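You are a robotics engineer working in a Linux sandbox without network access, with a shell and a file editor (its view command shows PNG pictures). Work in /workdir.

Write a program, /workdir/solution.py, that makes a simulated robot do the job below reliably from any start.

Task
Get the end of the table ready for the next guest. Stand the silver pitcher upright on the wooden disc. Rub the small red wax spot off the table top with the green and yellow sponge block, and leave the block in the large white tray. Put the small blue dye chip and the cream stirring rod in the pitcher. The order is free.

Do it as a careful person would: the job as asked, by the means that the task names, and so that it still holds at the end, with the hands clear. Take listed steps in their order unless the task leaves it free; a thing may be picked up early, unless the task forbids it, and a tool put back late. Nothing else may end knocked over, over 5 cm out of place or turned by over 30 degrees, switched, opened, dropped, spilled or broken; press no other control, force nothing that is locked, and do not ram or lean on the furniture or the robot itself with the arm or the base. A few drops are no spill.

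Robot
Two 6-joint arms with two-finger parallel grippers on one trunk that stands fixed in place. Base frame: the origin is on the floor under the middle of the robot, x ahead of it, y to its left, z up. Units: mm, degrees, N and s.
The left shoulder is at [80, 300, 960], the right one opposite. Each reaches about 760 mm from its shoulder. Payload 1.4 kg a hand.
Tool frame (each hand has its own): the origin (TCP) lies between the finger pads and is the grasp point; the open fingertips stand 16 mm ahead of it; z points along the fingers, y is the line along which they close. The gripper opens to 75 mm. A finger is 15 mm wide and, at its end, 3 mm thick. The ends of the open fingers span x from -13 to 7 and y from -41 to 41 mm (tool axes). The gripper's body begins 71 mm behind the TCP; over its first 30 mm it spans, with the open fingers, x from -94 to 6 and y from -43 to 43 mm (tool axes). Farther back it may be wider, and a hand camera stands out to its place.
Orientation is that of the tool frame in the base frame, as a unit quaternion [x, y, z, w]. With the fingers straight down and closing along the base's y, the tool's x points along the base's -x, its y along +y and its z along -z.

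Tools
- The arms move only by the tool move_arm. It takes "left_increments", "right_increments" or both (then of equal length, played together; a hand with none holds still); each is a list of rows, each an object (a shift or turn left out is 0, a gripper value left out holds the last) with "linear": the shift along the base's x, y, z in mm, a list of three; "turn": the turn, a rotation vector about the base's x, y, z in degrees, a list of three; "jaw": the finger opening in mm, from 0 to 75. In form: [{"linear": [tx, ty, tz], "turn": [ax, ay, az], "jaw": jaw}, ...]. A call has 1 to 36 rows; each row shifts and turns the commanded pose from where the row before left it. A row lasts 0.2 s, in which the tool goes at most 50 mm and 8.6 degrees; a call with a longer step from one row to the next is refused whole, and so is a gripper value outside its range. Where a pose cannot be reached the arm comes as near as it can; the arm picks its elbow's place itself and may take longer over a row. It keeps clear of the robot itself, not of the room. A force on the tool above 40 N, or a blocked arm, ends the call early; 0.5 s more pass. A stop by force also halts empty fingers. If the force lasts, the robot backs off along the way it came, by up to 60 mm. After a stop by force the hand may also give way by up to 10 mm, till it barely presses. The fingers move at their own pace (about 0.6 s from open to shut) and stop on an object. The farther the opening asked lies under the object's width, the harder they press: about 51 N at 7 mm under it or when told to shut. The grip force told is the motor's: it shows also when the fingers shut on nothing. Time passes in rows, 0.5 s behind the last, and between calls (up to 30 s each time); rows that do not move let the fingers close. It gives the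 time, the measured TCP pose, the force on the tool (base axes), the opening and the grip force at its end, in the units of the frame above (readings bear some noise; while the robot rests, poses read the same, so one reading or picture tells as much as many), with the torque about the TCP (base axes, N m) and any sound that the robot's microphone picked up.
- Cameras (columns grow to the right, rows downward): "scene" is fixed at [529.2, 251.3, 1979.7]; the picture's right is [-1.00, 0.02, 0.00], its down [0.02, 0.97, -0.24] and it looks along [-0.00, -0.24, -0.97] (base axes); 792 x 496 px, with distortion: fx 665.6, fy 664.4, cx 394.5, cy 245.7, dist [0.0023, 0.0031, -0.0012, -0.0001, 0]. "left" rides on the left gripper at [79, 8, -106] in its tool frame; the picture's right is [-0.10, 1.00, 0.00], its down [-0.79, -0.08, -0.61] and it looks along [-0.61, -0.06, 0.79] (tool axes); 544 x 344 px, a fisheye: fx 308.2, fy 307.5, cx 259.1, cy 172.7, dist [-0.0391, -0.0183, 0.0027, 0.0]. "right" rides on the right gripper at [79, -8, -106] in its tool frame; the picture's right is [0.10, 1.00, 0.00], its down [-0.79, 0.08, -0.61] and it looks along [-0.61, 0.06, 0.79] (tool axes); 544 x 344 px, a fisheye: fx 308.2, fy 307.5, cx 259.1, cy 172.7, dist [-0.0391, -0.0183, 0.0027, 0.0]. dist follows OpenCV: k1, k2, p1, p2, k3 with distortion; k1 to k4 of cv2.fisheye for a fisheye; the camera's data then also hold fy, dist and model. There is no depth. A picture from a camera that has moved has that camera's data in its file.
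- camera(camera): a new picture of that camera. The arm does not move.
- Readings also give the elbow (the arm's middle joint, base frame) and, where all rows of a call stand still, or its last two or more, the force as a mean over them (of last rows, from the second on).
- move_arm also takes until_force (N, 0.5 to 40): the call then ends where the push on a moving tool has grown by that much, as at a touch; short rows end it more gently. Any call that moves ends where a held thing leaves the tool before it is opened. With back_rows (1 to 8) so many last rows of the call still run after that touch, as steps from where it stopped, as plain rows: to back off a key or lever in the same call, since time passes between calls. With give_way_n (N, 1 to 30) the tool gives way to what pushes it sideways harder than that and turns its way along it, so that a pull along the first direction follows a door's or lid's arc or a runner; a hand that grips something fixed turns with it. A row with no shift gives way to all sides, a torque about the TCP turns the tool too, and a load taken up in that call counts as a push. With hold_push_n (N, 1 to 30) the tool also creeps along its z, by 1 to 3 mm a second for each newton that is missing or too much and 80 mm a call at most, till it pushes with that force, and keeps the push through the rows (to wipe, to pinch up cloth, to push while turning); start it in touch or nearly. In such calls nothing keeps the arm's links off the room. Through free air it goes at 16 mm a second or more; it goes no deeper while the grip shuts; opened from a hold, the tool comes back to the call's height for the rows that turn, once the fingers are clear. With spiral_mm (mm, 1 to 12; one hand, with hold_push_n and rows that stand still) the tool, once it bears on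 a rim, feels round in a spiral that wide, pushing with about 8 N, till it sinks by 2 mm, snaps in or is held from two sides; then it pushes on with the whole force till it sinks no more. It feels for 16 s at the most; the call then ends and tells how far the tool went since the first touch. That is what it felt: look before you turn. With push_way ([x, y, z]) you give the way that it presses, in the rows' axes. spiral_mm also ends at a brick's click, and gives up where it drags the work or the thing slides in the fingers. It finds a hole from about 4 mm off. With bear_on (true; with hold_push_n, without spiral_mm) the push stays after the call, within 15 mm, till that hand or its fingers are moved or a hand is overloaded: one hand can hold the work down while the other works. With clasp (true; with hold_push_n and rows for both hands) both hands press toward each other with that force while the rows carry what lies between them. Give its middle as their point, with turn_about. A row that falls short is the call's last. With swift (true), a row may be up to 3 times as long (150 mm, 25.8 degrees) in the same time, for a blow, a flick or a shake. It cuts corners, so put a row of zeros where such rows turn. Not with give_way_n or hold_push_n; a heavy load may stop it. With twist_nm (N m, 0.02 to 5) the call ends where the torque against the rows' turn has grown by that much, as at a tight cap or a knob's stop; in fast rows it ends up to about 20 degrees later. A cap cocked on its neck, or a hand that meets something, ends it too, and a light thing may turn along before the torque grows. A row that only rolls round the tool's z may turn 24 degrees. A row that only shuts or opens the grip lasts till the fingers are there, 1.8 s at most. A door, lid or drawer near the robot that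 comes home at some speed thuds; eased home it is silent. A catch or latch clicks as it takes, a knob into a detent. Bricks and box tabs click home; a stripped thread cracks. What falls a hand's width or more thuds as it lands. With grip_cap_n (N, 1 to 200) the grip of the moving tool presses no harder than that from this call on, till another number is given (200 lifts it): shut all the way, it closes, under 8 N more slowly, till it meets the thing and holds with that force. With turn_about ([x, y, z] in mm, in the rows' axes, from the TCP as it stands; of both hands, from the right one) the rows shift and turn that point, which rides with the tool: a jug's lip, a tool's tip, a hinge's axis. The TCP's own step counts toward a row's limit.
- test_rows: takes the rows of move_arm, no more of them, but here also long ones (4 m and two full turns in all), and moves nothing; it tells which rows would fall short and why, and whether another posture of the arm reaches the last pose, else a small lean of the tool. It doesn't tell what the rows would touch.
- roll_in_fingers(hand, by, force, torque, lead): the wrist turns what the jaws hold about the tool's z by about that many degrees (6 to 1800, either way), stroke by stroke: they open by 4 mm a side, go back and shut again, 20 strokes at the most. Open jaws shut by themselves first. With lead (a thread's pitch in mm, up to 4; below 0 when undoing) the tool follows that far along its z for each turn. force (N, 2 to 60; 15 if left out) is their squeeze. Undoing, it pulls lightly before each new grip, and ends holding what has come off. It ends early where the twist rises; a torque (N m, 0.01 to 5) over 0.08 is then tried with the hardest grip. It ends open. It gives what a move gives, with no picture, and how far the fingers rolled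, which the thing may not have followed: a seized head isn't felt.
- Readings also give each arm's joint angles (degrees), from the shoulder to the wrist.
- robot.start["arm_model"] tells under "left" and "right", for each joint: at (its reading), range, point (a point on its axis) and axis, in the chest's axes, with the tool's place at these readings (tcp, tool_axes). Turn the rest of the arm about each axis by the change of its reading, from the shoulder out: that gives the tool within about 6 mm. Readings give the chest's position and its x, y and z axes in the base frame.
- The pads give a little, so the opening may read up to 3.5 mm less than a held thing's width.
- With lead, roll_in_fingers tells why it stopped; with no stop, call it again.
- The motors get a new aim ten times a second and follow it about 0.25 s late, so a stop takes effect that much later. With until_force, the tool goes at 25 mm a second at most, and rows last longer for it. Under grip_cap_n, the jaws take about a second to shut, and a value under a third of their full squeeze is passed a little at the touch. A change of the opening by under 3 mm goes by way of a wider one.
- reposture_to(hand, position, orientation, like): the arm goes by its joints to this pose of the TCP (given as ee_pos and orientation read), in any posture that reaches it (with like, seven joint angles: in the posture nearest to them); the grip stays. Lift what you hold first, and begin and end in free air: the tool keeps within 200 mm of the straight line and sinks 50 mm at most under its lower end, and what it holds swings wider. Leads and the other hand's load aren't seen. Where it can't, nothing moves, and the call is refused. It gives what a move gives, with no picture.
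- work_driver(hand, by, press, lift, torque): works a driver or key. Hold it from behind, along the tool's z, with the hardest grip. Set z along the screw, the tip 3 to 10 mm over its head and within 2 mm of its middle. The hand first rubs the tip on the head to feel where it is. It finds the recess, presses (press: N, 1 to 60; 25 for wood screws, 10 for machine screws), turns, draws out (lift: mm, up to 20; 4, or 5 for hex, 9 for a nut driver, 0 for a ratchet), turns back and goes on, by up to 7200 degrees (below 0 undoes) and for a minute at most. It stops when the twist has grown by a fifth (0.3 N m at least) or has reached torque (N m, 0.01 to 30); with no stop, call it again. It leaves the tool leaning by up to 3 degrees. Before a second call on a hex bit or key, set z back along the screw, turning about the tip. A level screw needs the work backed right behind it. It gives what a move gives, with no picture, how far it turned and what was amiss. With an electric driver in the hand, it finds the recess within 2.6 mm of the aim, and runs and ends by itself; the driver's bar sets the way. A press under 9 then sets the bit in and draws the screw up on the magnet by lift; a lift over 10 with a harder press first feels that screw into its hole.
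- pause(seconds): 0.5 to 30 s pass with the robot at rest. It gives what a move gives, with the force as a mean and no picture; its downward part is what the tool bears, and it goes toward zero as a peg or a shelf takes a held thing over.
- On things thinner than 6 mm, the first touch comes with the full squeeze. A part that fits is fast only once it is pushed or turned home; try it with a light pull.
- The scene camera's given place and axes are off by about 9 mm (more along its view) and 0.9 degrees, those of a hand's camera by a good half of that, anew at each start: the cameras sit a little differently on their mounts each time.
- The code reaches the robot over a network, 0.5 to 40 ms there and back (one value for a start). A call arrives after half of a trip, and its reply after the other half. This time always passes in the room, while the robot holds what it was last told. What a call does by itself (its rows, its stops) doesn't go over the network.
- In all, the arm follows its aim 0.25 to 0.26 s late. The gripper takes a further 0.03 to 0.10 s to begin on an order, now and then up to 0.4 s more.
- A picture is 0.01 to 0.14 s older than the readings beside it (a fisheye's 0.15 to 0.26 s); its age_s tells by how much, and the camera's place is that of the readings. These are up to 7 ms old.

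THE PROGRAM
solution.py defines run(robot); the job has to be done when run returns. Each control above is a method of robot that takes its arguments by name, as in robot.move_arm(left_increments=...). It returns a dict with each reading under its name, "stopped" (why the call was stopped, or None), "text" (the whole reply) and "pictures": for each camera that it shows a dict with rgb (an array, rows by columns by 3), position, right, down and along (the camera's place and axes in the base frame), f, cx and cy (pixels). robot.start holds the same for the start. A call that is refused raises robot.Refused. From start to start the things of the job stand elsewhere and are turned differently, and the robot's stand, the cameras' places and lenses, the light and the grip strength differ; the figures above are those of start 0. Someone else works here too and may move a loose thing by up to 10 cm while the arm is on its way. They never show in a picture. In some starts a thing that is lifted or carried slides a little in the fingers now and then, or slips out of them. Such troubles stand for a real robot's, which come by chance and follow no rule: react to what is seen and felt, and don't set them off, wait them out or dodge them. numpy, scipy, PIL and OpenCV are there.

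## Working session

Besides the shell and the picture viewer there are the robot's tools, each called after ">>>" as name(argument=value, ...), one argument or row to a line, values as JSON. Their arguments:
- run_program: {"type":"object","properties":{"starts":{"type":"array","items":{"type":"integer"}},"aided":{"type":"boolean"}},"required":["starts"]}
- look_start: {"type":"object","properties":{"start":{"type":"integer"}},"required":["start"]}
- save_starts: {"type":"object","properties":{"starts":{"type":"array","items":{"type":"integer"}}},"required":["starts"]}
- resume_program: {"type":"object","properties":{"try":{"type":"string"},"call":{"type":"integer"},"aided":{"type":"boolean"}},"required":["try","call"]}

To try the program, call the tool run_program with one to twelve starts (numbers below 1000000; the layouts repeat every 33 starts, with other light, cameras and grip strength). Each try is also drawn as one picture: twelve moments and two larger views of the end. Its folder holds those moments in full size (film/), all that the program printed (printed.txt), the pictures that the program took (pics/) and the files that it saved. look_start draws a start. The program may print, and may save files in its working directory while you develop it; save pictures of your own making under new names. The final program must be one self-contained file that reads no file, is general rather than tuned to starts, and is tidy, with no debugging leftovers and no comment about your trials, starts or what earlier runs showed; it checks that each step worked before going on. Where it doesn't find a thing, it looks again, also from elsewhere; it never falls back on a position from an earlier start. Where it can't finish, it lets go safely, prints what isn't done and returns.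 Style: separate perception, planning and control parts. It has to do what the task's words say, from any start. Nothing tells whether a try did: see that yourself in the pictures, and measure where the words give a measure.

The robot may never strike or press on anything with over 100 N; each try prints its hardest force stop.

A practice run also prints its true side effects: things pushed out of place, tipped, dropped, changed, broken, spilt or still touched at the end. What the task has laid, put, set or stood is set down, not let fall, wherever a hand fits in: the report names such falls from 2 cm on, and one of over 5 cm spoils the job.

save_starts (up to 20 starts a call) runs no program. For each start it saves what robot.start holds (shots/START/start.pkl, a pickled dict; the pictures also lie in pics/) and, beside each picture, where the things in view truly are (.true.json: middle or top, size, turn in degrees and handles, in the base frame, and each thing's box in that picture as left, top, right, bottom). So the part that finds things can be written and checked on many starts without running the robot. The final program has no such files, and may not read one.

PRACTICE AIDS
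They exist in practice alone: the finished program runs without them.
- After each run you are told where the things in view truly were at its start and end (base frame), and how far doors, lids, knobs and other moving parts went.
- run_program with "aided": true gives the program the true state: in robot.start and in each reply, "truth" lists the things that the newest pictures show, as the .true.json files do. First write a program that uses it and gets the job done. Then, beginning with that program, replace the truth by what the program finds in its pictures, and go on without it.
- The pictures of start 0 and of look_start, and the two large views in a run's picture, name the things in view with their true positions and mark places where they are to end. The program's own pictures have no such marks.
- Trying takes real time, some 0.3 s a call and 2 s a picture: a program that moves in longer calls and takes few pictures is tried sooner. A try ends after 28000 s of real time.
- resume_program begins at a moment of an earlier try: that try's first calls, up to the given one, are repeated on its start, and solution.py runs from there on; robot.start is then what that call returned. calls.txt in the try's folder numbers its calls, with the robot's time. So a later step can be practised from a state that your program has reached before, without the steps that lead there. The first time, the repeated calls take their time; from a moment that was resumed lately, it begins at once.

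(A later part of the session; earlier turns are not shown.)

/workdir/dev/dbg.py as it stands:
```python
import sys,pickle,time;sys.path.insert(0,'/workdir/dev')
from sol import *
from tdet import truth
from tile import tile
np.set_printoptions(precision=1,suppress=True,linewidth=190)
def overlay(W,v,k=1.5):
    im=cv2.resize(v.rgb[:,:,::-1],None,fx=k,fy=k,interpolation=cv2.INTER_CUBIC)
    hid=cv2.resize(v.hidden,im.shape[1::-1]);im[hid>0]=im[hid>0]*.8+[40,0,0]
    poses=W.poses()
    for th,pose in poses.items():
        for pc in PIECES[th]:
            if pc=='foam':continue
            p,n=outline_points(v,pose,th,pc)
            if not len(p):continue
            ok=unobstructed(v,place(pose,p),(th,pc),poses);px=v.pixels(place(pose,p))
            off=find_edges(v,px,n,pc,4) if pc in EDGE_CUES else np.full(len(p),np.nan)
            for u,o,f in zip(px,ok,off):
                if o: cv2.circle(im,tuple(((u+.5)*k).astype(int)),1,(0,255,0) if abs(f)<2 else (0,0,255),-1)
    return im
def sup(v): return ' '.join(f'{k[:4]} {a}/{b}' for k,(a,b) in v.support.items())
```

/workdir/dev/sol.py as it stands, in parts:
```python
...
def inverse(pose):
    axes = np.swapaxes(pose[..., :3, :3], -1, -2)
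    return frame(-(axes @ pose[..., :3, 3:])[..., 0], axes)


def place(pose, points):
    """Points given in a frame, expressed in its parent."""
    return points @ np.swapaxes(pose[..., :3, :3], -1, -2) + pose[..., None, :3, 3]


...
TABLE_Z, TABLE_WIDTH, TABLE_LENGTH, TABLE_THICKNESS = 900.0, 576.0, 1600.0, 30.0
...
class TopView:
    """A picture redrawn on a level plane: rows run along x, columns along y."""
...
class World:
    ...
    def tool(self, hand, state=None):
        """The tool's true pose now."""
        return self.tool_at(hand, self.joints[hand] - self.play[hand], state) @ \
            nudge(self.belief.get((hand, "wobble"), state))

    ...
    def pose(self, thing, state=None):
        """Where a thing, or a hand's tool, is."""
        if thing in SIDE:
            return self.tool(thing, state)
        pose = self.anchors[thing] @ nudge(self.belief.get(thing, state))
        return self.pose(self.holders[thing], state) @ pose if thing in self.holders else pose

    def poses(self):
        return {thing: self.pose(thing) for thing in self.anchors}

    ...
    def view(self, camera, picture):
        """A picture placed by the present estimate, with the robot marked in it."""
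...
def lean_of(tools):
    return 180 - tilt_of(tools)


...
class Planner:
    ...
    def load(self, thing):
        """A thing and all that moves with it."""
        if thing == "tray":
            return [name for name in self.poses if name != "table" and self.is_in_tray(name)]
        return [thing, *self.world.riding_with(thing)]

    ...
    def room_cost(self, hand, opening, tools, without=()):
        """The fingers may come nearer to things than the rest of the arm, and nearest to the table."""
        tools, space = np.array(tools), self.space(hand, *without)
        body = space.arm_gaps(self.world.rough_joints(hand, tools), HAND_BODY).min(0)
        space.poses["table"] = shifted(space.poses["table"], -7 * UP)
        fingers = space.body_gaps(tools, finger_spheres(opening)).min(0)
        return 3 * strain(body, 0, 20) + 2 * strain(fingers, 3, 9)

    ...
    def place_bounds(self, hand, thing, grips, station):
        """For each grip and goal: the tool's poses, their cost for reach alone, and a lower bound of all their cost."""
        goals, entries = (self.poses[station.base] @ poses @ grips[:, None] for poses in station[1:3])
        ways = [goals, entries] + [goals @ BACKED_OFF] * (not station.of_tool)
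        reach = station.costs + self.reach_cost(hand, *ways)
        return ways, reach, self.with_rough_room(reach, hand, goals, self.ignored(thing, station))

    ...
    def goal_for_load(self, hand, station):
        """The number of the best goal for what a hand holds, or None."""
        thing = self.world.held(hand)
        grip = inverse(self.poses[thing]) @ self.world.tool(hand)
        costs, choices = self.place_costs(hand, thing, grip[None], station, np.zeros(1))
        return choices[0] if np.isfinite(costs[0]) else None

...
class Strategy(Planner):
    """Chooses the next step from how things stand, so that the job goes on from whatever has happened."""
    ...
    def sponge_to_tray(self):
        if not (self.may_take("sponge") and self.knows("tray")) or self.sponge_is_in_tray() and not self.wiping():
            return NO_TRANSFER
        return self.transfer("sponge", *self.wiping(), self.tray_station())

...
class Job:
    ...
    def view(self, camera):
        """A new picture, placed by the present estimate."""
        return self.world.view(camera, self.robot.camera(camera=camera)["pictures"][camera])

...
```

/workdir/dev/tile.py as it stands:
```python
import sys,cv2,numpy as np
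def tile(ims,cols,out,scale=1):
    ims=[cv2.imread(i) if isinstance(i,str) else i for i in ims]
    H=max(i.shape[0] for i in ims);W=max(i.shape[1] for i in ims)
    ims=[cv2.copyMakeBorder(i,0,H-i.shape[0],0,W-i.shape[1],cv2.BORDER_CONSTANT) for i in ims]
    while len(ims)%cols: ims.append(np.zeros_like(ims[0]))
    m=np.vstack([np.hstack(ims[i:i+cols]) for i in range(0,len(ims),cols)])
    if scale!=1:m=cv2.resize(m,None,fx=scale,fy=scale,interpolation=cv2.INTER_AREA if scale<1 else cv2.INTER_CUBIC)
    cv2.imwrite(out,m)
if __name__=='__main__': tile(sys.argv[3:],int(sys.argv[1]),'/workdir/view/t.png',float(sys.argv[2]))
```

>>> run_program(
  starts=[0,1,2,4,5,7],
  aided=true,
)

```text
start 0: the program ran to its end; ended at 465 s after 189 calls; force stops 0; side effects: none; picture: runs/012_start0/film.png
truly, at the start (base frame, mm): pouring pitcher middle [649.0, -72.0, 960.0], turned 95.0 degrees; large wooden lid middle [528.0, 151.0, 907.0], turned 177.0 degrees; sponge middle [455.0, -251.0, 916.0]; work tray middle [758.0, -125.0, 920.0], turned 85.0 degrees; dye chip middle [474.0, 12.0, 906.0], turned 81.0 degrees; stirring rod middle [397.0, 207.0, 907.0], turned 180.0 degrees
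truly, at the end (base frame, mm): pouring pitcher middle [500.0, 146.0, 970.0], turned -170.0 degrees; large wooden lid middle [528.0, 151.0, 907.0], turned 177.0 degrees; sponge middle [637.0, -150.0, 920.0]; work tray middle [758.0, -125.0, 920.0], turned 85.0 degrees; dye chip middle [531.0, 196.0, 924.0], turned -162.0 degrees; stirring rod middle [525.0, 144.0, 984.0], turned -66.0 degrees
STEP #14 t34 pitcher>disc 1.3 r/60
STEP #43 t99 sponge>wax>tray 1.3 r/38
STEP #76 t173 pitcher>table 0.0 l/40
STEP #102 t247 chip>pitcher 1.0 l/22
STEP #129 t327 pitcher>disc 0.4 l/62H
STEP #161 t397 rod>pitcher 0.4 l/24
The job is done. t=464

start 1: the program ran to its end; ended at 341 s after 153 calls; force stops 0; side effects: none; picture: runs/012_start1/film.png
truly, at the start (base frame, mm): pouring pitcher middle [635.0, -186.0, 960.0], turned 125.0 degrees; large wooden lid middle [690.0, 205.0, 907.0], turned 150.0 degrees; sponge middle [439.0, -189.0, 916.0]; work tray middle [756.0, -178.0, 920.0], turned 115.0 degrees; dye chip middle [461.0, 113.0, 906.0], turned -1.0 degrees; stirring rod middle [397.0, 207.0, 907.0], turned 180.0 degrees
truly, at the end (base frame, mm): pouring pitcher middle [662.0, 203.0, 970.0], turned -177.0 degrees; large wooden lid middle [690.0, 205.0, 907.0], turned 150.0 degrees; sponge middle [630.0, -193.0, 920.0]; work tray middle [756.0, -179.0, 920.0], turned 115.0 degrees; dye chip middle [712.0, 240.0, 924.0], turned 20.0 degrees; stirring rod middle [680.0, 196.0, 993.0], turned -94.0 degrees
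STEP #14 t34 pitcher>table 0.3 r/48+10
STEP #41 t108 chip>pitcher 0.2 l/12
STEP #65 t166 rod>pitcher 0.5 l/27
   !! dye chip moved [459. -40. 910.] -> [466. -34. 910.] before look 27
STEP #91 t224 pitcher>disc 0.0 l/62H
STEP #118 t273 sponge>wax>tray 1.2 r/38
The job is done. t=341

start 2: the program ran to its end; ended at 504 s after 216 calls; force stops 0; side effects: none; picture: runs/012_start2/film.png
truly, at the start (base frame, mm): pouring pitcher middle [808.0, -212.0, 960.0], turned -83.0 degrees; large wooden lid middle [623.0, 102.0, 907.0], turned -34.0 degrees; sponge middle [392.0, -196.0, 916.0]; work tray middle [697.0, -162.0, 920.0], turned -93.0 degrees; dye chip middle [426.0, 253.0, 906.0], turned 127.0 degrees; stirring rod middle [347.0, 257.0, 907.0], turned 180.0 degrees; votive jar middle [580.0, -105.0, 929.0], turned -93.0 degrees; extra long wick middle [580.0, -105.0, 968.0], turned -93.0 degrees
truly, at the end (base frame, mm): pouring pitcher middle [644.0, 86.0, 970.0], turned -30.0 degrees; large wooden lid middle [623.0, 102.0, 907.0], turned -34.0 degrees; sponge middle [675.0, -156.0, 920.0]; work tray middle [690.0, -156.0, 920.0], turned -92.0 degrees; dye chip middle [646.0, 83.0, 924.0], turned 140.0 degrees; stirring rod middle [619.0, 107.0, 984.0], turned 76.0 degrees
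STEP #14 t34 sponge>wax>table 0.4 r/20
STEP #42 t99 tray>table 0.1 r/23
   !! extra long wick moved [ 580. -105.  968.] -> [ 379. -143.  968.] before look 14
STEP #57 t144 sponge>tray 0.5 r/20
   RECOVER #66 no place for it is in reach
STEP #78 t190 sponge>tray 1.0 r/38
STEP #102 t244 pitcher>table 0.0 r/48
STEP #124 t305 tray>table 0.4 r/23
STEP #140 t346 chip>pitcher 0.1 l/12
   !! extra long wick moved [ 379. -142.  968.] -> [ 570. -105.  968.] before look 34
   !! votive jar moved [ 379. -142.  929.] -> [ 570. -105.  929.] before look 34
STEP #164 t400 pitcher>disc 0.2 l/54
STEP #189 t450 rod>pitcher 0.5 l/12
The job is done. t=504

start 4: the program ran to its end; ended at 350 s after 160 calls; force stops 0; side effects: none; picture: runs/012_start4/film.png
truly, at the start (base frame, mm): pouring pitcher middle [770.0, -347.0, 960.0], turned -43.0 degrees; large wooden lid middle [781.0, 19.0, 907.0], turned -128.0 degrees; sponge middle [404.0, -230.0, 916.0]; work tray middle [653.0, -380.0, 920.0], turned -53.0 degrees; dye chip middle [671.0, 84.0, 906.0], turned -137.0 degrees; stirring rod middle [640.0, 149.0, 907.0], turned 135.0 degrees; votive jar middle [527.0, -412.0, 929.0], turned -53.0 degrees; extra long wick middle [527.0, -412.0, 968.0], turned -53.0 degrees
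truly, at the end (base frame, mm): pouring pitcher middle [749.0, 36.0, 970.0], turned 152.0 degrees; large wooden lid middle [781.0, 19.0, 907.0], turned -128.0 degrees; sponge middle [618.0, -359.0, 920.0]; work tray middle [653.0, -380.0, 920.0], turned -53.0 degrees; dye chip middle [789.0, 30.0, 924.0], turned -135.0 degrees; stirring rod middle [784.0, 24.0, 984.0], turned 34.0 degrees; extra long wick middle [527.0, -412.0, 968.0], turned -53.0 degrees; votive jar middle [527.0, -412.0, 929.0], turned -53.0 degrees
STEP #14 t36 sponge>wax>tray 2.2 r/45
STEP #46 t115 pitcher>table 3.0 r/65+10
STEP #70 t168 chip>pitcher 3.2 l/45+10
STEP #101 t233 rod>pitcher 1.1 l/38
STEP #131 t296 pitcher>disc 0.1 l/68H
The job is done. t=350

start 5: the program ran to its end; ended at 278 s after 130 calls; force stops 0; side effects: none; picture: runs/012_start5/film.png
truly, at the start (base frame, mm): pouring pitcher middle [626.0, 2.0, 960.0], turned 95.0 degrees; large wooden lid middle [608.0, 196.0, 907.0], turned 81.0 degrees; sponge middle [388.0, -228.0, 916.0]; work tray middle [736.0, -50.0, 920.0], turned 85.0 degrees; dye chip middle [387.0, 77.0, 906.0], turned -114.0 degrees; stirring rod middle [347.0, 257.0, 907.0], turned 180.0 degrees
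truly, at the end (base frame, mm): pouring pitcher middle [609.0, 212.0, 970.0], turned 95.0 degrees; large wooden lid middle [608.0, 196.0, 907.0], turned 81.0 degrees; sponge middle [617.0, -82.0, 920.0]; work tray middle [736.0, -53.0, 920.0], turned 86.0 degrees; dye chip middle [650.0, 177.0, 924.0], turned -8.0 degrees; stirring rod middle [614.0, 177.0, 984.0], turned -115.0 degrees
STEP #14 t34 pitcher>disc 1.8 l/60+10
STEP #41 t92 sponge>wax>tray 1.3 r/45
STEP #76 t166 chip>pitcher 1.1 l/12
STEP #103 t220 rod>pitcher 0.5 l/12
The job is done. t=278

start 7: the program ran to its end; ended at 511 s after 232 calls; force stops 0; side effects: class wick tipped; tray white was pushed out of place; picture: runs/012_start7/film.png
truly, at the start (base frame, mm): pouring pitcher middle [760.0, -267.0, 960.0], turned -175.0 degrees; large wooden lid middle [575.0, 207.0, 907.0], turned 103.0 degrees; sponge middle [492.0, -266.0, 916.0]; work tray middle [812.0, -157.0, 920.0], turned 175.0 degrees; dye chip middle [600.0, 87.0, 906.0], turned 54.0 degrees; stirring rod middle [447.0, 207.0, 907.0], turned 180.0 degrees
truly, at the end (base frame, mm): pouring pitcher middle [544.0, 196.0, 970.0], turned -147.0 degrees; large wooden lid middle [575.0, 207.0, 907.0], turned 103.0 degrees; sponge middle [651.0, -282.0, 920.0]; work tray middle [686.0, -148.0, 920.0], turned 172.0 degrees; stirring rod middle [576.0, 214.0, 984.0], turned 49.0 degrees
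STEP #14 t33 pitcher>table 0.4 r/48+10H
STEP #44 t109 chip>pitcher 1.1 l/36
STEP #75 t173 pitcher>disc 0.0 l/40
STEP #102 t224 rod>pitcher 0.5 l/17
STEP #128 t280 sponge>wax>table 0.4 r/20
STEP #157 t343 pitcher>disc 1.8 l/48
STEP #191 t396 tray>table 0.9 r/42
STEP #205 t458 sponge>tray 1.0 r/38
   !! extra long wick moved [873. -41. 968.] -> [599. -17. 958.] before look 58
   !! votive jar moved [873. -41. 929.] -> [624. -20. 929.] before look 58
Not done: the tray is not back in its place. t=511
```

View /workdir/runs/012_start7/film.png

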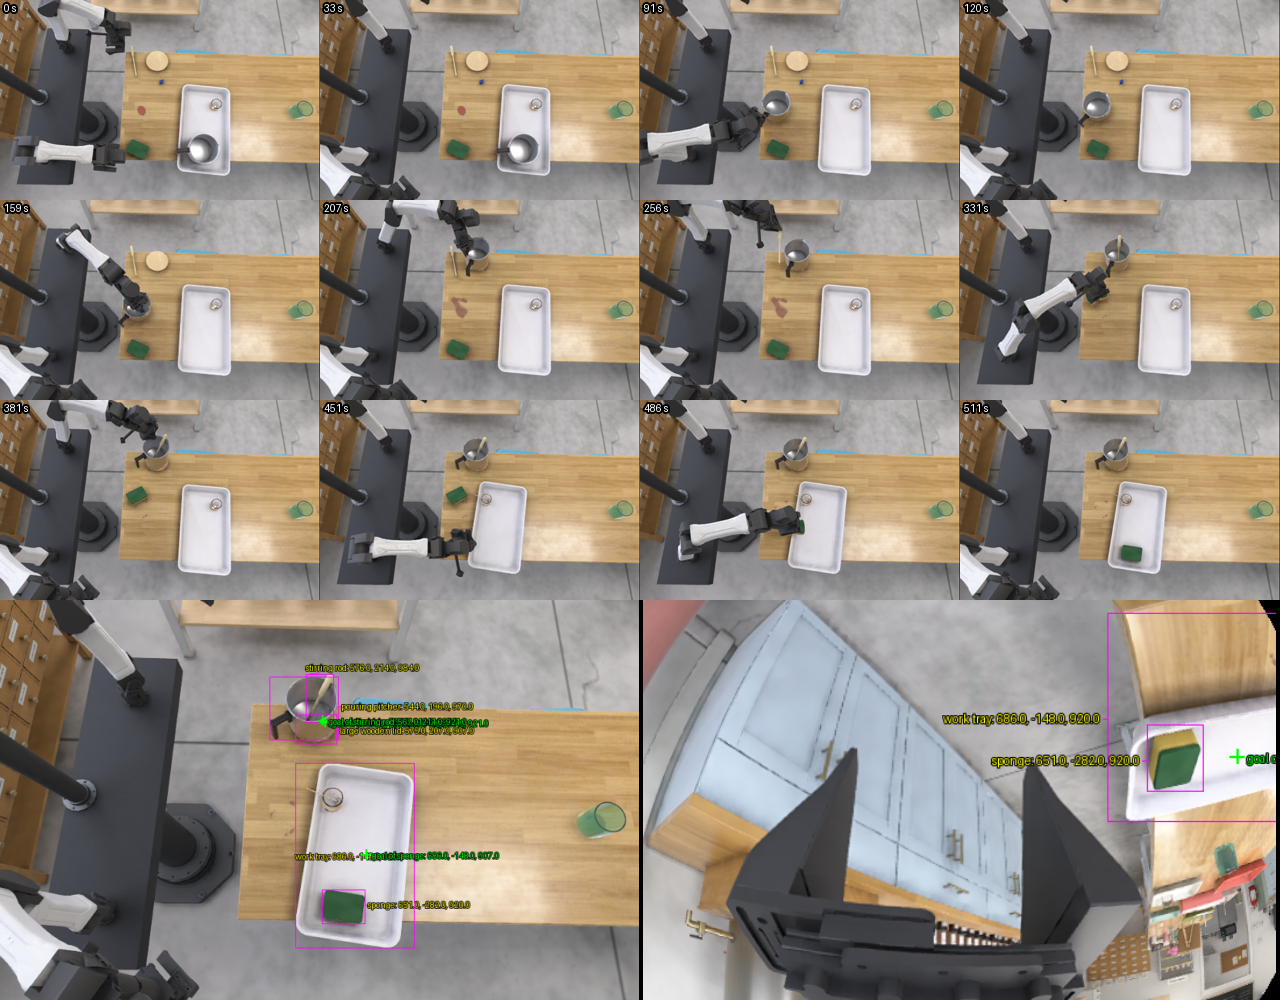

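```bash
cd /workdir; cut -c1-230 runs/012_start7/full.txt | sed -n '/STEP #102/,$p'
```

```text
STEP #102 t224 rod>pitcher 0.5 l/17
  28 #105 t237 left tabl 24/27 rod 4/29 pitc 14/25 | pit(-8,-2,-0) dis(-10,-0,-0) tra(-15,1,0) rod(-11,4,0) spo(-12,2,-0)
  29 #106 t237 scene tabl 102/102 tray 73/81 spon 34/34 rod 30/48 pitc 40/53 | pit(-8,-2,-0) dis(-10,-0,-0) tra(-15,1,0) rod(-11,4,0) spo(-12,2,-0)
  30 #108 t242 left tabl 27/34 rod 16/38 pitc 0/14 | pit(-8,-2,-0) dis(-10,-0,-0) tra(-15,1,0) rod(-10,4,0) spo(-12,2,-0)
     grip err [-0.2 -0.3 -0.9] 0.2 force [ 1.  -0.7  1.6]
     shut 14.9
  31 #113 t250 left tabl 35/37 pitc 0/8 rod 16/36 | pit(-8,-2,-0) dis(-10,-0,-0) tra(-15,0,0) rod(-10,5,-1) spo(-12,2,-0)
     held rod 14.9 36.2 [-0.1 -0.3  0.5  0.3 -0.2  0.1]
  32 #115 t254 left tabl 2/5 pitc 8/11 rod 0/36 | pit(-8,-2,-0) dis(-10,-0,-0) tra(-14,0,0) rod(-11,5,-2) spo(-12,2,-0)
     held rod 14.9 36.3 [-0.1 -0.2  0.5  0.2 -0.2  0.1]
  33 #116 t254 scene tabl 104/104 tray 72/81 spon 34/34 pitc 40/53 rod 9/33 | pit(-8,-2,-0) dis(-10,-0,-0) tra(-14,0,0) rod(-11,5,-2) spo(-11,2,-0)
     held rod 14.9 36.3 [-0.1 -0.2  0.5  0.2 -0.2  0.1]
  34 #118 t261 left rod 6/36 | pit(-8,-2,-0) dis(-10,-0,-0) tra(-14,0,0) rod(-11,2,0) spo(-11,2,-0)
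     held rod 14.9 35.9 [-0.1 -0.2  0.5  0.2 -0.2  0.1]
  35 #119 t261 scene tabl 105/105 tray 74/81 spon 34/34 pitc 40/52 rod 4/34 | pit(-8,-3,-0) dis(-10,-0,-0) tra(-14,0,0) rod(-12,2,0) spo(-11,2,-0)
     held rod 14.9 35.9 [-0.1 -0.2  0.5  0.2 -0.2  0.1]
  36 #126 t276 left pitc 45/51 rod 2/13 | pit(-8,-2,-0) dis(-10,-0,-0) tra(-14,0,0) rod(-15,5,6) spo(-11,2,-0)
  37 #128 t280 scene tabl 105/105 tray 74/81 spon 34/34 pitc 39/51 rod 0/19 | pit(-8,-3,-0) dis(-10,-0,-0) tra(-14,0,0) rod(-15,5,6) spo(-11,2,-0)
   after: pit(-8,-3,-0) dis(-10,-0,-0) tra(-14,0,0) rod(-10,-34,7) spo(-11,2,-0) inside {'rod'} wax 999 
STEP #128 t280 sponge>wax>table 0.4 r/20
  38 #131 t291 right tabl 26/26 tray 38/55 spon 39/42 | pit(-8,-3,-0) dis(-10,-0,-0) tra(-14,0,0) rod(-10,-34,7) spo(-11,2,-0)
  39 #133 t293 right tabl 30/30 tray 34/40 spon 49/50 | pit(-8,-3,-0) dis(-10,-0,-0) tra(-14,0,0) rod(-10,-34,7) spo(-12,2,-0)
     grip err [ 0.8 -0.2 -1.7] 0.3 force [-0.7  0.5  1.7]
     shut 43.3
  40 #139 t307 right tabl 18/39 tray 26/26 spon 7/42 | pit(-8,-3,-0) dis(-10,-0,-0) tra(-14,0,0) rod(-10,-34,7) spo(-13,2,3)tilt 0/None jar(-13,-2,0)
     held sponge 39.6 7.2 [0. 0. 0. 0. 0. 0.]
  41 #147 t326 right tabl 29/45 tray 24/24 spon 6/41 | pit(-8,-2,-0) dis(-10,0,-0) tra(-14,0,0) rod(-10,-34,7) spo(-12,4,3)tilt 1/None jar(-13,-2,0)
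     held sponge 40.1 7.6 [0. 0. 0. 0. 0. 0.]
  42 #157 t343 scene tabl 105/105 tray 74/81 pitc 38/53 rod 4/11 spon 33/33 | pit(-9,-3,-0) dis(-10,-0,-0) tra(-14,0,0) rod(-11,-35,7) spo(-11,2,-0)
   after: pit(-9,-3,-0) dis(-123,-110,-0) tra(-14,0,0) rod(-11,-35,7) spo(-11,2,-0) inside {'rod'} wax 0 
STEP #157 t343 pitcher>disc 1.8 l/48
  43 #160 t350 left tray 7/7 pitc 20/28 rod 0/25 | pit(-9,-3,-0) dis(-123,-110,-0) tra(-14,0,0) rod(-11,-35,7) spo(-11,2,-0)
  44 #162 t354 left pitc 36/59 rod 2/26 | pit(-9,-3,-0) dis(-123,-110,-0) tra(-14,-0,0) rod(-11,-35,7) spo(-11,2,-0)
     grip err [ 0.2 -0.6  0.1] 0.2 force [ 2.1 -2.1  1.1]
     shut 5.2
  45 #171 t367 left rod 0/9 pitc 33/46 | pit(-11,-4,-1)tilt 1/1 dis(-123,-110,-0) tra(-14,-0,0) rod(-11,-35,5) spo(-11,2,-0)
     held pitcher 5.2 53.1 [-0.4  0.2  0.3 -0.1  0.1  0. ]
  46 #172 t367 left rod 0/9 pitc 33/46 | pit(-11,-4,-1)tilt 1/1 dis(-123,-110,-0) tra(-14,-0,0) rod(-11,-35,5) spo(-11,2,-0)
     held pitcher 5.2 53.1 [-0.5  0.1  0.3 -0.1  0.1  0. ]
  47 #173 t367 scene tabl 95/95 tray 74/81 spon 33/33 disc 11/30 rod 2/11 pitc 34/54 | pit(-9,-2,-1)tilt 1/1 dis(-123,-110,0) tra(-14,-0,0) rod(-9,-33,6) spo(-11,1,-0)
     held pitcher 5.2 53.1 [-1.   0.3  0.2 -0.1  0.   1.2]
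  48 #175 t372 left tabl 13/19 rod 1/10 pitc 44/46 | pit(-12,2,-2)tilt 1/2 dis(-123,-110,0) tra(-14,-0,0) rod(-30,-24,5) spo(-11,1,-0)
     held pitcher 5.2 53.3 [-0.9  0.2  0.3 -0.2  0.1  1.1]
  49 #176 t372 scene tabl 98/101 tray 74/81 spon 33/33 disc 0/12 rod 0/19 pitc 29/50 | pit(-10,1,-2)tilt 1/2 dis(-123,-110,0) tra(-14,-0,0) rod(-28,-25,4) spo(-11,2,-0)
     held pitcher 5.2 53.3 [-1.3  0.5  0.1 -0.2  0.2  1.5]
  50 #178 t376 left tabl 9/9 rod 1/10 pitc 43/46 disc 11/11 | pit(-10,-0,-0)tilt 2/3 dis(-11,0,-0) tra(-14,-0,0) rod(-29,-27,7) spo(-11,2,-0)
     held pitcher 5.2 52.6 [-1.1  0.2  0.2 -0.1  0.2  1.6]
  51 #179 t376 scene tabl 93/94 tray 73/81 spon 33/33 rod 2/19 pitc 34/52 disc 26/26 | pit(-9,-1,-1)tilt 2/3 dis(-11,0,-0) tra(-14,-0,0) rod(-28,-27,6) spo(-11,2,-0)
     held pitcher 5.2 52.6 [-1.3  0.6  0.1 -0.1  0.3  1.4]
  52 #181 t380 left rod 0/10 pitc 40/45 | pit(-12,-2,-1)tilt 1/2 dis(-11,0,-0) tra(-14,-0,0) rod(-30,-27,5) spo(-11,2,-0)
     held pitcher 5.2 52.9 [-1.2  0.2  0.2 -0.2  0.3  1.4]
  53 #182 t380 scene tabl 105/105 tray 73/81 spon 33/33 rod 6/16 pitc 37/55 disc 17/17 | pit(-10,-2,-1)tilt 1/2 dis(-11,-0,-0) tra(-14,-0,0) rod(-28,-27,5) spo(-11,1,-0)
     held pitcher 5.2 52.9 [-1.7  0.5  0.1 -0.2  0.3  1.3]
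  54 #191 t396 scene tabl 105/105 tray 73/81 spon 33/33 rod 7/15 disc 10/10 pitc 33/52 | pit(-8,-2,-0) dis(-12,0,-0) tra(-15,1,0) rod(-26,-29,7) spo(-11,2,-0)
   after: pit(-8,-2,-0) dis(-12,0,-0) tra(-15,1,0) rod(-19,-23,4) spo(-11,2,-0) inside {'rod'} wax 0 offdisc 5
STEP #191 t396 tray>table 0.9 r/42
  55 #194 t432 right tabl 48/62 tray 48/48 | pit(-8,-2,-0) dis(-12,0,-0) tra(-15,0,0) rod(-19,-23,4) spo(-11,2,-0) jar(-14,0,0)
  56 #196 t435 right tabl 34/51 tray 52/53 | pit(-8,-2,-0) dis(-12,0,-0) tra(-15,0,0) rod(-19,-23,4) spo(-11,2,-0) jar(-14,1,0)
     grip err [-0.4 -0.9 -0.9] 0.1 force [-6.  -0.3 -0.6]
     shut 3.4
  57 #205 t458 scene tabl 104/104 spon 33/33 disc 11/11 pitc 31/51 rod 4/10 tray 56/80 | pit(-7,-2,-0) dis(-12,0,-0) tra(-17,2,0) rod(-18,-22,4) spo(-11,2,-0)
   after: pit(-7,-2,-0) dis(-12,0,-0) tra(-17,2,0) rod(-18,-22,4) spo(-11,2,-0) inside {'rod'} wax 0 
STEP #205 t458 sponge>tray 1.0 r/38
   !! extra long wick moved [873. -41. 968.] -> [599. -17. 958.] before look 58
   !! votive jar moved [873. -41. 929.] -> [624. -20. 929.] before look 58
  58 #208 t467 right tabl 37/45 spon 38/38 disc 3/4 pitc 23/29 tray 52/60 rod 0/12 | pit(-8,-1,-0) dis(-12,-0,-0) tra(-17,2,0) rod(-19,-22,4) spo(-11,2,-0) jar(-11,2,0)
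  59 #210 t469 right tabl 47/52 spon 41/42 disc 2/3 pitc 14/16 tray 44/48 | pit(-8,-1,-0) dis(-12,-0,-0) tra(-17,2,0) rod(-19,-22,4) spo(-11,2,-0) jar(-10,2,0)
     grip err [ 0.8 -0.5 -1.5] 0.3 force [-3.5 -2.5 -0.4]
     shut 36.5
  60 #217 t485 right tabl 23/23 disc 2/7 pitc 3/13 tray 62/91 rod 0/6 spon 4/39 | pit(-8,-1,-0) dis(-12,-0,-0) tra(-16,2,0) rod(-19,-22,4) spo(-15,3,2)tilt 0/None jar(-10,3,0)
     held sponge 33.1 7.9 [0. 0. 0. 0. 0. 0.]
  61 #218 t485 scene tabl 95/95 disc 11/11 pitc 31/51 tray 50/69 rod 4/11 spon 6/7 | pit(-7,-2,-0) dis(-12,-0,-0) tra(-16,2,0) rod(-19,-22,4) spo(-15,3,2)tilt 0/None jar(-10,2,0)
     held sponge 33.1 7.9 [0. 0. 0. 0. 0. 0.]
  62 #220 t491 right tabl 10/10 spon 4/39 tray 28/49 | pit(-7,-2,-0) dis(-12,-0,-0) tra(-12,1,0) rod(-19,-22,4) spo(-13,4,1)tilt 0/None jar(-5,1,0)
     held sponge 33.1 7.2 [0. 0. 0. 0. 0. 0.]
  63 #221 t491 scene tabl 93/94 disc 11/11 pitc 31/51 rod 4/10 spon 3/3 tray 56/72 | pit(-7,-2,-0) dis(-12,-0,-0) tra(-12,1,0) rod(-18,-22,4) spo(-13,4,1)tilt 0/None jar(-5,1,0)
     held sponge 33.1 7.2 [0. 0. 0. 0. 0. 0.]
  64 #232 t511 scene tabl 105/105 disc 11/11 pitc 32/51 rod 4/10 tray 57/80 spon 37/37 | pit(-7,-2,-0) dis(-13,0,-0) tra(-12,1,0) rod(-18,-22,4) spo(-14,3,0)
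   after: pit(-7,-2,-0) dis(-13,0,-0) tra(-12,1,0) rod(-19,-14,0) spo(-14,3,0) inside {'rod'} wax 0 
Not done: the tray is not back in its place.
```

```bash
cd /workdir; ls runs/012_start7 runs/012_start7/film | head -60 | tr '\n' ' '; cat > dev/waxv.py <<'E'
from dbg import *
import glob
ims=[]
for d in sys.argv[1:]:
    fs=sorted(glob.glob(d+'/w*.pkl'));S=[pickle.load(open(f,'rb')) for f in fs];S=[s for s in S if s[1]=='scene']
    W=S[-1][0];c=place(W.pose('table'),W.spot).mean(0);row=[]
    for s in (S[1],S[-1]):
        v=W.view('scene',s[2]);top=TopView(v,TABLE_Z,.8,(c[0]-100,c[0]+100),(c[1]-100,c[1]+100))
        row.append(cv2.remap(v.rgb[:,:,::-1].copy(),top.pixels,None,cv2.INTER_CUBIC)[:250,:250])
    ims.append(np.vstack(row))
cv2.imwrite('/workdir/view/t.png',np.hstack(ims))
E
python3 dev/waxv.py runs/012_start{0,1,2,4,5,7}
```

```text
runs/012_start7: calls.txt film film.png full.txt log.pkl o002_left.jpg o003_left.jpg o004_right.jpg o005_right.jpg o006_scene.jpg o007_right.jpg o008_right.jpg o009_right.jpg o010_right.jpg o011_scene.jpg o012_left.jpg o013_left.jpg o014_left.jpg o015_scene.jpg o016_left.jpg o017_scene.jpg o018_left.jpg o019_scene.jpg o020_left.jpg o021_left.jpg o022_left.jpg o023_left.jpg o024_scene.jpg o025_left.jpg o026_scene.jpg o027_scene.jpg o028_left.jpg o029_scene.jpg o030_left.jpg o031_left.jpg o032_left.jpg o033_scene.jpg o034_left.jpg o035_scene.jpg o036_left.jpg o037_scene.jpg o038_right.jpg o039_right.jpg o040_right.jpg o041_right.jpg o042_scene.jpg o043_left.jpg o044_left.jpg o045_left.jpg o046_left.jpg o047_scene.jpg o048_left.jpg o049_scene.jpg o050_left.jpg o051_scene.jpg o052_left.jpg o053_scene.jpg o054_scene.jpg o055_right.jpg 
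```

View /workdir/view/t.png

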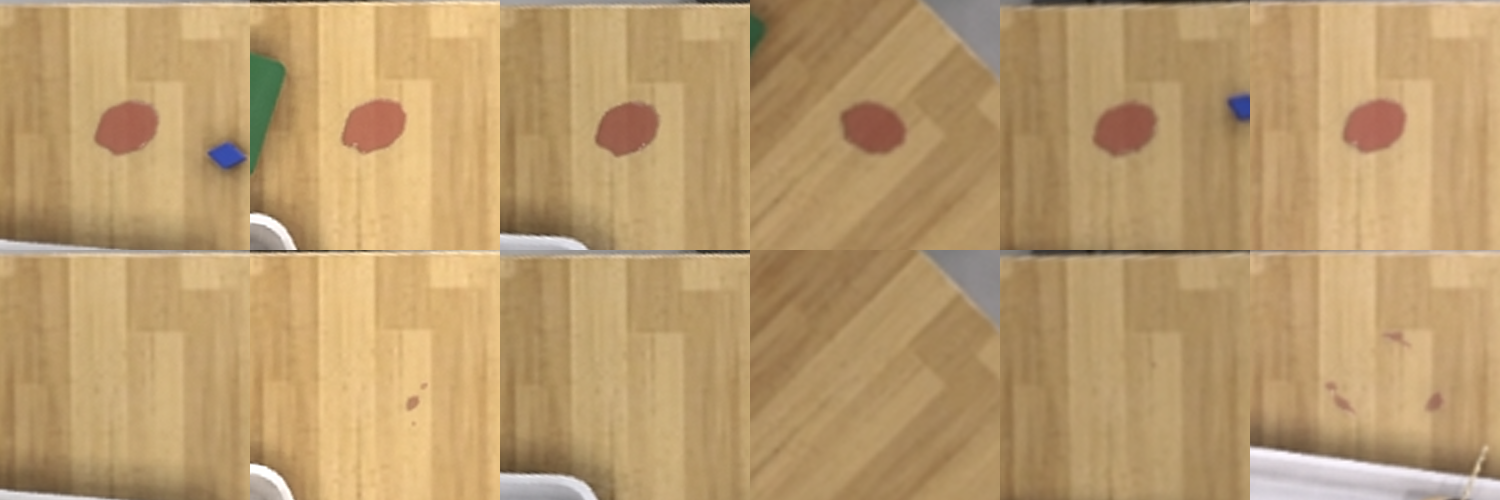

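```bash
cd /workdir; for s in 0 1 2 4 5 7; do d=runs/012_start$s; echo $d $(stat -c %y $d/w001.pkl | cut -c12-19) $(stat -c %y $d/log.pkl | cut -c12-19); done; stat -c '%y %n' runs/012_start5/w0*.pkl | cut -c12-19,52- | tr '\n' ' '; nproc; sed -n 1,30p runs/012_start5/calls.txt | cut -c1-150
```

```text
runs/012_start0 22:57:31 23:25:44
runs/012_start1 22:57:29 23:21:09
runs/012_start2 22:57:25 23:30:21
runs/012_start4 23:00:04 23:21:19
runs/012_start5 22:57:27 23:16:48
runs/012_start7 23:00:05 23:33:41
22:57:27/w001.pkl 22:57:53/w002.pkl 22:58:07/w003.pkl 22:58:39/w004.pkl 22:58:56/w005.pkl 22:59:14/w006.pkl 23:00:22/w007.pkl 23:00:33/w008.pkl 23:01:14/w009.pkl 23:01:29/w010.pkl 23:01:35/w011.pkl 23:01:57/w012.pkl 23:02:01/w013.pkl 23:03:02/w014.pkl 23:03:37/w015.pkl 23:03:50/w016.pkl 23:05:35/w017.pkl 23:07:56/w018.pkl 23:08:04/w019.pkl 23:08:40/w020.pkl 23:08:49/w021.pkl 23:10:36/w022.pkl 23:11:10/w023.pkl 23:11:17/w024.pkl 23:11:59/w025.pkl 23:12:03/w026.pkl 23:12:17/w027.pkl 23:12:21/w028.pkl 23:13:18/w029.pkl 23:13:35/w030.pkl 23:14:02/w031.pkl 23:14:09/w032.pkl 23:14:34/w033.pkl 23:15:07/w034.pkl 23:15:15/w035.pkl 23:15:32/w036.pkl 23:15:36/w037.pkl 23:16:31/w038.pkl 23:16:47/w039.pkl 2
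1 3.4 s move_arm
2 6.9 s move_arm
3 6.9 s camera
4 13.7 s move_arm
5 13.7 s camera
6 17.1 s move_arm
7 17.1 s camera
8 22.3 s move_arm
9 26.2 s move_arm
10 26.3 s camera
11 29.4 s move_arm
12 29.5 s camera
13 34.5 s move_arm
14 34.5 s camera
15 46.3 s move_arm
16 51.0 s move_arm
17 51.1 s camera
18 53.5 s move_arm
19 53.5 s camera
20 56.5 s move_arm
21 58.5 s move_arm
22 60.0 s move_arm
23 63.2 s move_arm
24 64.5 s move_arm
25 64.6 s camera
26 68.0 s move_arm
27 68.0 s camera
28 68.8 s camera
29 73.9 s move_arm
30 73.9 s camera
```

```bash
cd /workdir; cut -c1-215 runs/012_start2/full.txt | sed -n '/STEP #14 /,/STEP #140/p'
```

```text
STEP #14 t34 sponge>wax>table 0.4 r/20
  7 #17 t48 right tabl 38/59 tray 28/45 disc 25/26 pitc 14/19 spon 45/50 | pit(18,7,0) dis(16,3,-0) tra(20,9,0) chi(16,1,0) rod(16,0,-0) spo(22,2,0) jar(21,6,0)
  8 #19 t51 right tabl 41/58 tray 31/42 disc 5/5 pitc 11/20 spon 55/55 | pit(17,7,0) dis(16,3,-0) tra(19,8,0) chi(16,0,0) rod(16,-0,-0) spo(21,2,0) jar(20,6,0)
     grip err [-0.2  0.4 -0.2] 0.2 force [ 0.8 -0.1  2. ]
     shut 40.3
  9 #27 t68 right tabl 25/25 tray 25/40 disc 3/3 chip 23/24 rod 3/6 spon 2/47 | pit(18,8,0) dis(16,4,-0) tra(19,9,0) chi(15,1,0) rod(16,0,-0) spo(17,2,3)tilt 1/None jar(21,7,0)
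     held sponge 34.8 7.5 [0. 0. 0. 0. 0. 0.]
  10 #34 t84 right tabl 32/42 tray 22/22 pitc 6/10 chip 17/17 rod 36/53 spon 2/47 | pit(18,8,0) dis(17,4,-0) tra(20,10,0) chi(17,3,0) rod(17,0,-0) spo(16,2,4)tilt 1/None jar(21,7,0)
     held sponge 34.7 8.1 [0. 0. 0. 0. 0. 0.]
  11 #42 t99 scene tabl 99/99 tray 66/81 disc 37/37 pitc 35/53 chip 23/23 rod 38/53 spon 34/34 | pit(17,7,0) dis(15,4,-0) tra(18,9,0) chi(15,1,0) rod(16,-0,-0) spo(17,1,-0)
   after: pit(17,7,0) dis(15,4,-0) tra(18,10,0) chi(15,1,0) rod(15,-0,-0) spo(17,1,-0) inside set() wax 0 
STEP #42 t99 tray>table 0.1 r/23
  12 #45 t115 right tabl 32/39 tray 50/50 pitc 16/22 | pit(16,7,0) dis(15,4,-0) tra(17,9,0) chi(15,1,0) rod(15,-0,-0) spo(17,2,-0) jar(18,4,0)
  13 #47 t118 right tabl 23/23 tray 52/55 pitc 13/21 | pit(16,8,0) dis(15,4,-0) tra(17,10,0) chi(15,1,0) rod(15,0,-0) spo(17,2,-0) jar(18,5,0)
     grip err [ 0.2 -0.9 -0.9] 0.1 force [-0.5  1.   0.3]
     shut 4.8
   !! extra long wick moved [ 580. -105.  968.] -> [ 379. -143.  968.] before look 14
  14 #57 t144 scene tabl 91/91 disc 37/37 chip 23/23 rod 38/53 spon 34/34 tray 47/77 pitc 37/46 | pit(19,4,-0) dis(16,3,-0) tra(21,7,0) chi(16,0,0) rod(16,-0,-0) spo(18,1,-0) jar(22,3,0)
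   after: pit(19,4,-0) dis(16,3,-0) tra(21,7,0) chi(16,0,0) rod(16,-0,-0) spo(18,1,-0) jar(21,3,-0) inside set() wax 0 
STEP #57 t144 sponge>tray 0.5 r/20
  15 #60 t155 right tabl 39/48 disc 20/21 chip 32/32 rod 36/53 spon 23/29 tray 25/25 pitc 1/4 | pit(19,4,-0) dis(16,3,-0) tra(21,6,0) chi(16,1,0) rod(16,-1,-0) spo(18,1,-0) jar(21,2,-0)
  16 #62 t157 right tabl 32/43 disc 10/10 rod 23/52 spon 43/54 tray 31/31 | pit(19,4,-0) dis(16,3,-0) tra(21,7,-0) chi(16,1,0) rod(17,-1,-0) spo(18,1,-0) jar(21,3,-0)
     grip err [-0.2  0.5 -0.1] 0.3 force [0.7 0.8 2.4]
     shut 42.3
With the sponge: no place for it is in reach.
   RECOVER #66 no place for it is in reach
  17 #69 t173 right tabl 30/41 chip 5/5 rod 36/52 tray 10/15 spon 8/44 | pit(19,4,-0) dis(16,3,-0) tra(21,7,-0) chi(16,1,0) rod(17,-1,-0) spo(17,1,3)tilt 0/None jar(21,3,-0)
     held sponge 42.2 7.2 [0. 0. 0. 0. 0. 0.]
  18 #78 t190 scene tabl 91/91 disc 37/37 chip 23/23 rod 38/53 tray 56/77 pitc 38/46 spon 34/34 | pit(19,4,-0) dis(16,3,-0) tra(21,7,-0) chi(16,0,0) rod(16,-1,-0) spo(18,1,-0) jar(21,3,-0)
   after: pit(19,4,-0) dis(16,3,-0) tra(21,7,-0) chi(16,0,0) rod(16,-1,-0) spo(18,1,-0) jar(21,3,-0) inside set() wax 0 
STEP #78 t190 sponge>tray 1.0 r/38
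  19 #81 t199 right tabl 45/51 disc 19/20 chip 33/33 rod 23/54 tray 23/23 pitc 9/14 spon 37/39 | pit(19,5,0) dis(16,3,-0) tra(21,6,0) chi(16,1,0) rod(17,-1,-0) spo(18,1,-0) jar(21,2,0)
  20 #83 t202 right tabl 52/53 disc 10/11 chip 13/14 rod 33/53 tray 23/27 spon 43/46 | pit(19,5,0) dis(16,3,-0) tra(21,6,-0) chi(16,1,0) rod(17,-1,-0) spo(18,0,-0) jar(21,2,-0)
     grip err [-0.4  0.  -1.7] 0.3 force [-2.6 -3.9 -0.3]
     shut 32.4
  21 #90 t220 right tabl 3/25 chip 11/19 rod 0/42 tray 49/49 pitc 18/19 spon 3/46 | pit(20,5,0) dis(16,4,-0) tra(22,6,-0) chi(16,1,0) rod(17,-1,-0) spo(20,-0,-0)tilt 9/None jar(21,2,-0)
     held sponge 29.8 7.1 [0. 0. 0. 0. 0. 0.]
  22 #91 t220 scene tabl 91/91 disc 37/37 chip 23/23 rod 38/53 tray 46/66 pitc 37/46 spon 7/19 | pit(20,5,0) dis(16,4,-0) tra(22,7,-0) chi(16,1,1) rod(16,-1,-0) spo(20,-0,-0)tilt 9/None jar(22,2,-0)
     held sponge 29.8 7.1 [0. 0. 0. 0. 0. 0.]
  23 #93 t227 right tabl 6/15 disc 3/3 rod 6/32 tray 21/21 pitc 42/60 spon 3/46 | pit(20,5,0) dis(16,4,-0) tra(22,7,-0) chi(16,1,1) rod(16,-1,-0) spo(22,-0,1)tilt 1/None jar(22,2,-0)
     held sponge 29.8 7.6 [0. 0. 0. 0. 0. 0.]
  24 #94 t227 scene tabl 91/91 disc 37/37 chip 23/23 rod 38/53 tray 46/66 pitc 37/46 spon 5/21 | pit(20,5,0) dis(16,4,-0) tra(22,7,-0) chi(16,0,1) rod(16,-1,-0) spo(21,-0,1)tilt 1/None jar(22,3,-0)
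     held sponge 29.8 7.6 [0. 0. 0. 0. 0. 0.]
  25 #102 t244 scene tabl 91/91 disc 37/37 chip 23/23 rod 38/53 tray 59/77 pitc 36/46 spon 39/39 | pit(20,4,0) dis(17,3,-0) tra(22,6,-0) chi(16,-1,1) rod(17,-1,-0) spo(21,3,-0) jar(22,2,-0)
   after: pit(20,4,0) dis(17,3,-0) tra(22,6,-0) chi(16,-1,1) rod(17,-1,-0) spo(21,3,-0) jar(22,2,-0) inside set() wax 0 
STEP #102 t244 pitcher>table 0.0 r/48
  26 #105 t267 right tabl 30/38 disc 27/28 chip 3/18 rod 0/25 tray 23/25 pitc 28/43 | pit(20,4,0) dis(17,3,-0) tra(22,6,-0) chi(16,-0,1) rod(17,-1,-0) spo(21,3,-0) jar(22,2,-0)
  27 #107 t269 right tabl 26/31 disc 27/27 chip 2/18 tray 34/40 pitc 44/69 | pit(20,4,0) dis(16,3,-0) tra(22,6,-0) chi(16,-0,1) rod(17,-1,-0) spo(21,3,-0) jar(22,2,-0)
     grip err [ 1.  -0.1 -0.6] 0.3 force [-4.7 -0.7 -1.9]
     shut 5.3
  28 #113 t280 right tabl 26/34 disc 28/28 chip 3/19 tray 18/18 pitc 48/57 | pit(21,3,1)tilt 1/1 dis(17,3,-0) tra(21,5,-0) chi(16,-0,1) rod(17,-1,-0) spo(20,2,-0) jar(22,1,-0)
     held pitcher 5.2 58.0 [-0.6  0.2 -1.5 -1.4  0.  -0. ]
  29 #115 t288 right tabl 18/23 chip 34/34 rod 31/54 pitc 40/57 | pit(18,-1,1)tilt 1/3 dis(17,3,-0) tra(22,5,-0) chi(16,-0,1) rod(16,-2,-0) spo(21,2,-0) jar(22,1,-0)
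     held pitcher 5.2 57.2 [-0.7  0.2 -1.4 -1.6  0.  -0. ]
  30 #124 t305 scene tabl 91/91 disc 37/37 chip 23/23 rod 38/53 tray 71/83 spon 39/39 pitc 43/59 | pit(17,-1,-0) dis(17,2,-0) tra(22,5,-0) chi(17,-1,1) rod(17,-2,-0) spo(21,2,-0) jar(23,1,-0)
   after: pit(17,-1,-0) dis(17,2,-0) tra(22,5,-0) chi(17,-1,1) rod(17,-2,-0) spo(21,2,-0) jar(23,1,-0) inside set() wax 0 
STEP #124 t305 tray>table 0.4 r/23
  31 #127 t316 right tabl 45/47 disc 26/26 tray 59/62 spon 25/26 pitc 16/16 | pit(17,-1,-0) dis(17,2,-0) tra(21,5,-0) chi(17,-1,1) rod(17,-2,-0) spo(21,2,-0) jar(22,1,-0)
  32 #129 t318 right tabl 41/41 disc 24/25 tray 51/56 spon 34/34 pitc 9/10 | pit(17,-1,-0) dis(17,2,-0) tra(21,5,-0) chi(16,-1,1) rod(17,-2,-0) spo(21,2,-0) jar(22,1,0)
     grip err [ 0.9  0.2 -0.5] 0.3 force [-0.1  1.7  2.4]
     shut 4.2
  33 #140 t346 scene tabl 99/99 disc 37/37 chip 23/23 rod 38/53 pitc 44/59 tray 84/87 spon 38/38 | pit(17,-2,-0) dis(17,1,-0) tra(20,5,0) chi(17,-2,1) rod(17,-3,-0) spo(19,3,-0)
   after: pit(17,-2,-0) dis(17,1,-0) tra(20,5,0) chi(17,-2,1) rod(17,-3,-0) spo(19,3,-0) inside set() wax 0 
STEP #140 t346 chip>pitcher 0.1 l/12
```

```bash
cd /workdir; cat dev/tile.py; cat > dev/ov.py <<'E'
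import sys,glob,cv2,numpy as np
d=sys.argv[1];ims=[]
for k in sys.argv[2:]:
    f=glob.glob(f'/workdir/runs/{d}/o{int(k):03d}_*.jpg')[0];im=cv2.imread(f);im=cv2.resize(im,(816,516),interpolation=cv2.INTER_AREA);cv2.putText(im,k,(5,25),0,.8,(0,255,255),2);ims.append(im)
while len(ims)%2: ims.append(0*ims[0])
cv2.imwrite('/workdir/view/t.png',np.vstack([np.hstack(ims[i:i+2]) for i in range(0,len(ims),2)]))
E
python3 dev/ov.py 012_start2 17 21 23 26
cat > dev/t1.py <<'E'
from dbg import *
W=pickle.load(open('/workdir/runs/012_start2/w015.pkl','rb'))[0]
P=Strategy(W);t=time.time();st=P.sponge_to_tray();print(st.cost,st.hand,lean_of(st.grip),st.tip,st.choices,time.time()-t)
S=st.stations[-1];print(S.goals[st.choices[-1]],S.entries[st.choices[-1]],S.costs[st.choices[-1]])
W2=pickle.load(open('/workdir/runs/012_start2/w017.pkl','rb'))[0]
P2=Strategy(W2);print(P2.goal_for_load('right',S));g=inverse(P2.poses['sponge'])@W2.tool('right');print(g,st.grip)
ways,reach,b=P2.place_bounds('right','sponge',g[None],S);print(np.isfinite(b).sum(),b.min(),b[0,st.choices[-1]])
print(P2.room_cost('right',75,[w[0,st.choices[-1]][None] for w in ways],['sponge']))
E
python3 dev/t1.py
```

```text
import sys,cv2,numpy as np
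def tile(ims,cols,out,scale=1):
    ims=[cv2.imread(i) if isinstance(i,str) else i for i in ims]
    H=max(i.shape[0] for i in ims);W=max(i.shape[1] for i in ims)
    ims=[cv2.copyMakeBorder(i,0,H-i.shape[0],0,W-i.shape[1],cv2.BORDER_CONSTANT) for i in ims]
    while len(ims)%cols: ims.append(np.zeros_like(ims[0]))
    m=np.vstack([np.hstack(ims[i:i+cols]) for i in range(0,len(ims),cols)])
    if scale!=1:m=cv2.resize(m,None,fx=scale,fy=scale,interpolation=cv2.INTER_AREA if scale<1 else cv2.INTER_CUBIC)
    cv2.imwrite(out,m)
if __name__=='__main__': tile(sys.argv[3:],int(sys.argv[1]),'/workdir/view/t.png',float(sys.argv[2]))
0.4666166606536872 right 19.99999999999997 0 [np.int64(313)] 1.9231531620025635
[[-1.   0.3  0.  45. ]
 [-0.3 -1.   0.  40. ]
 [ 0.   0.   1.   4. ]
 [ 0.   0.   0.   1. ]] [[-1.   0.3  0.  45. ]
 [-0.3 -1.   0.  40. ]
 [ 0.   0.   1.  54. ]
 [ 0.   0.   0.   1. ]] 0.03664777992722653
None
[[ -0.9  -0.    0.3 -11.1]
 [ -0.    1.    0.   -0.1]
 [ -0.3   0.   -0.9  20. ]
 [  0.    0.    0.    1. ]] [[ -0.9   0.    0.3 -10.6]
 [  0.    1.    0.    0. ]
 [ -0.3   0.   -0.9  27.1]
 [  0.    0.    0.    1. ]]
369 0.03664777992722653 0.03664777992722653
[inf]
```

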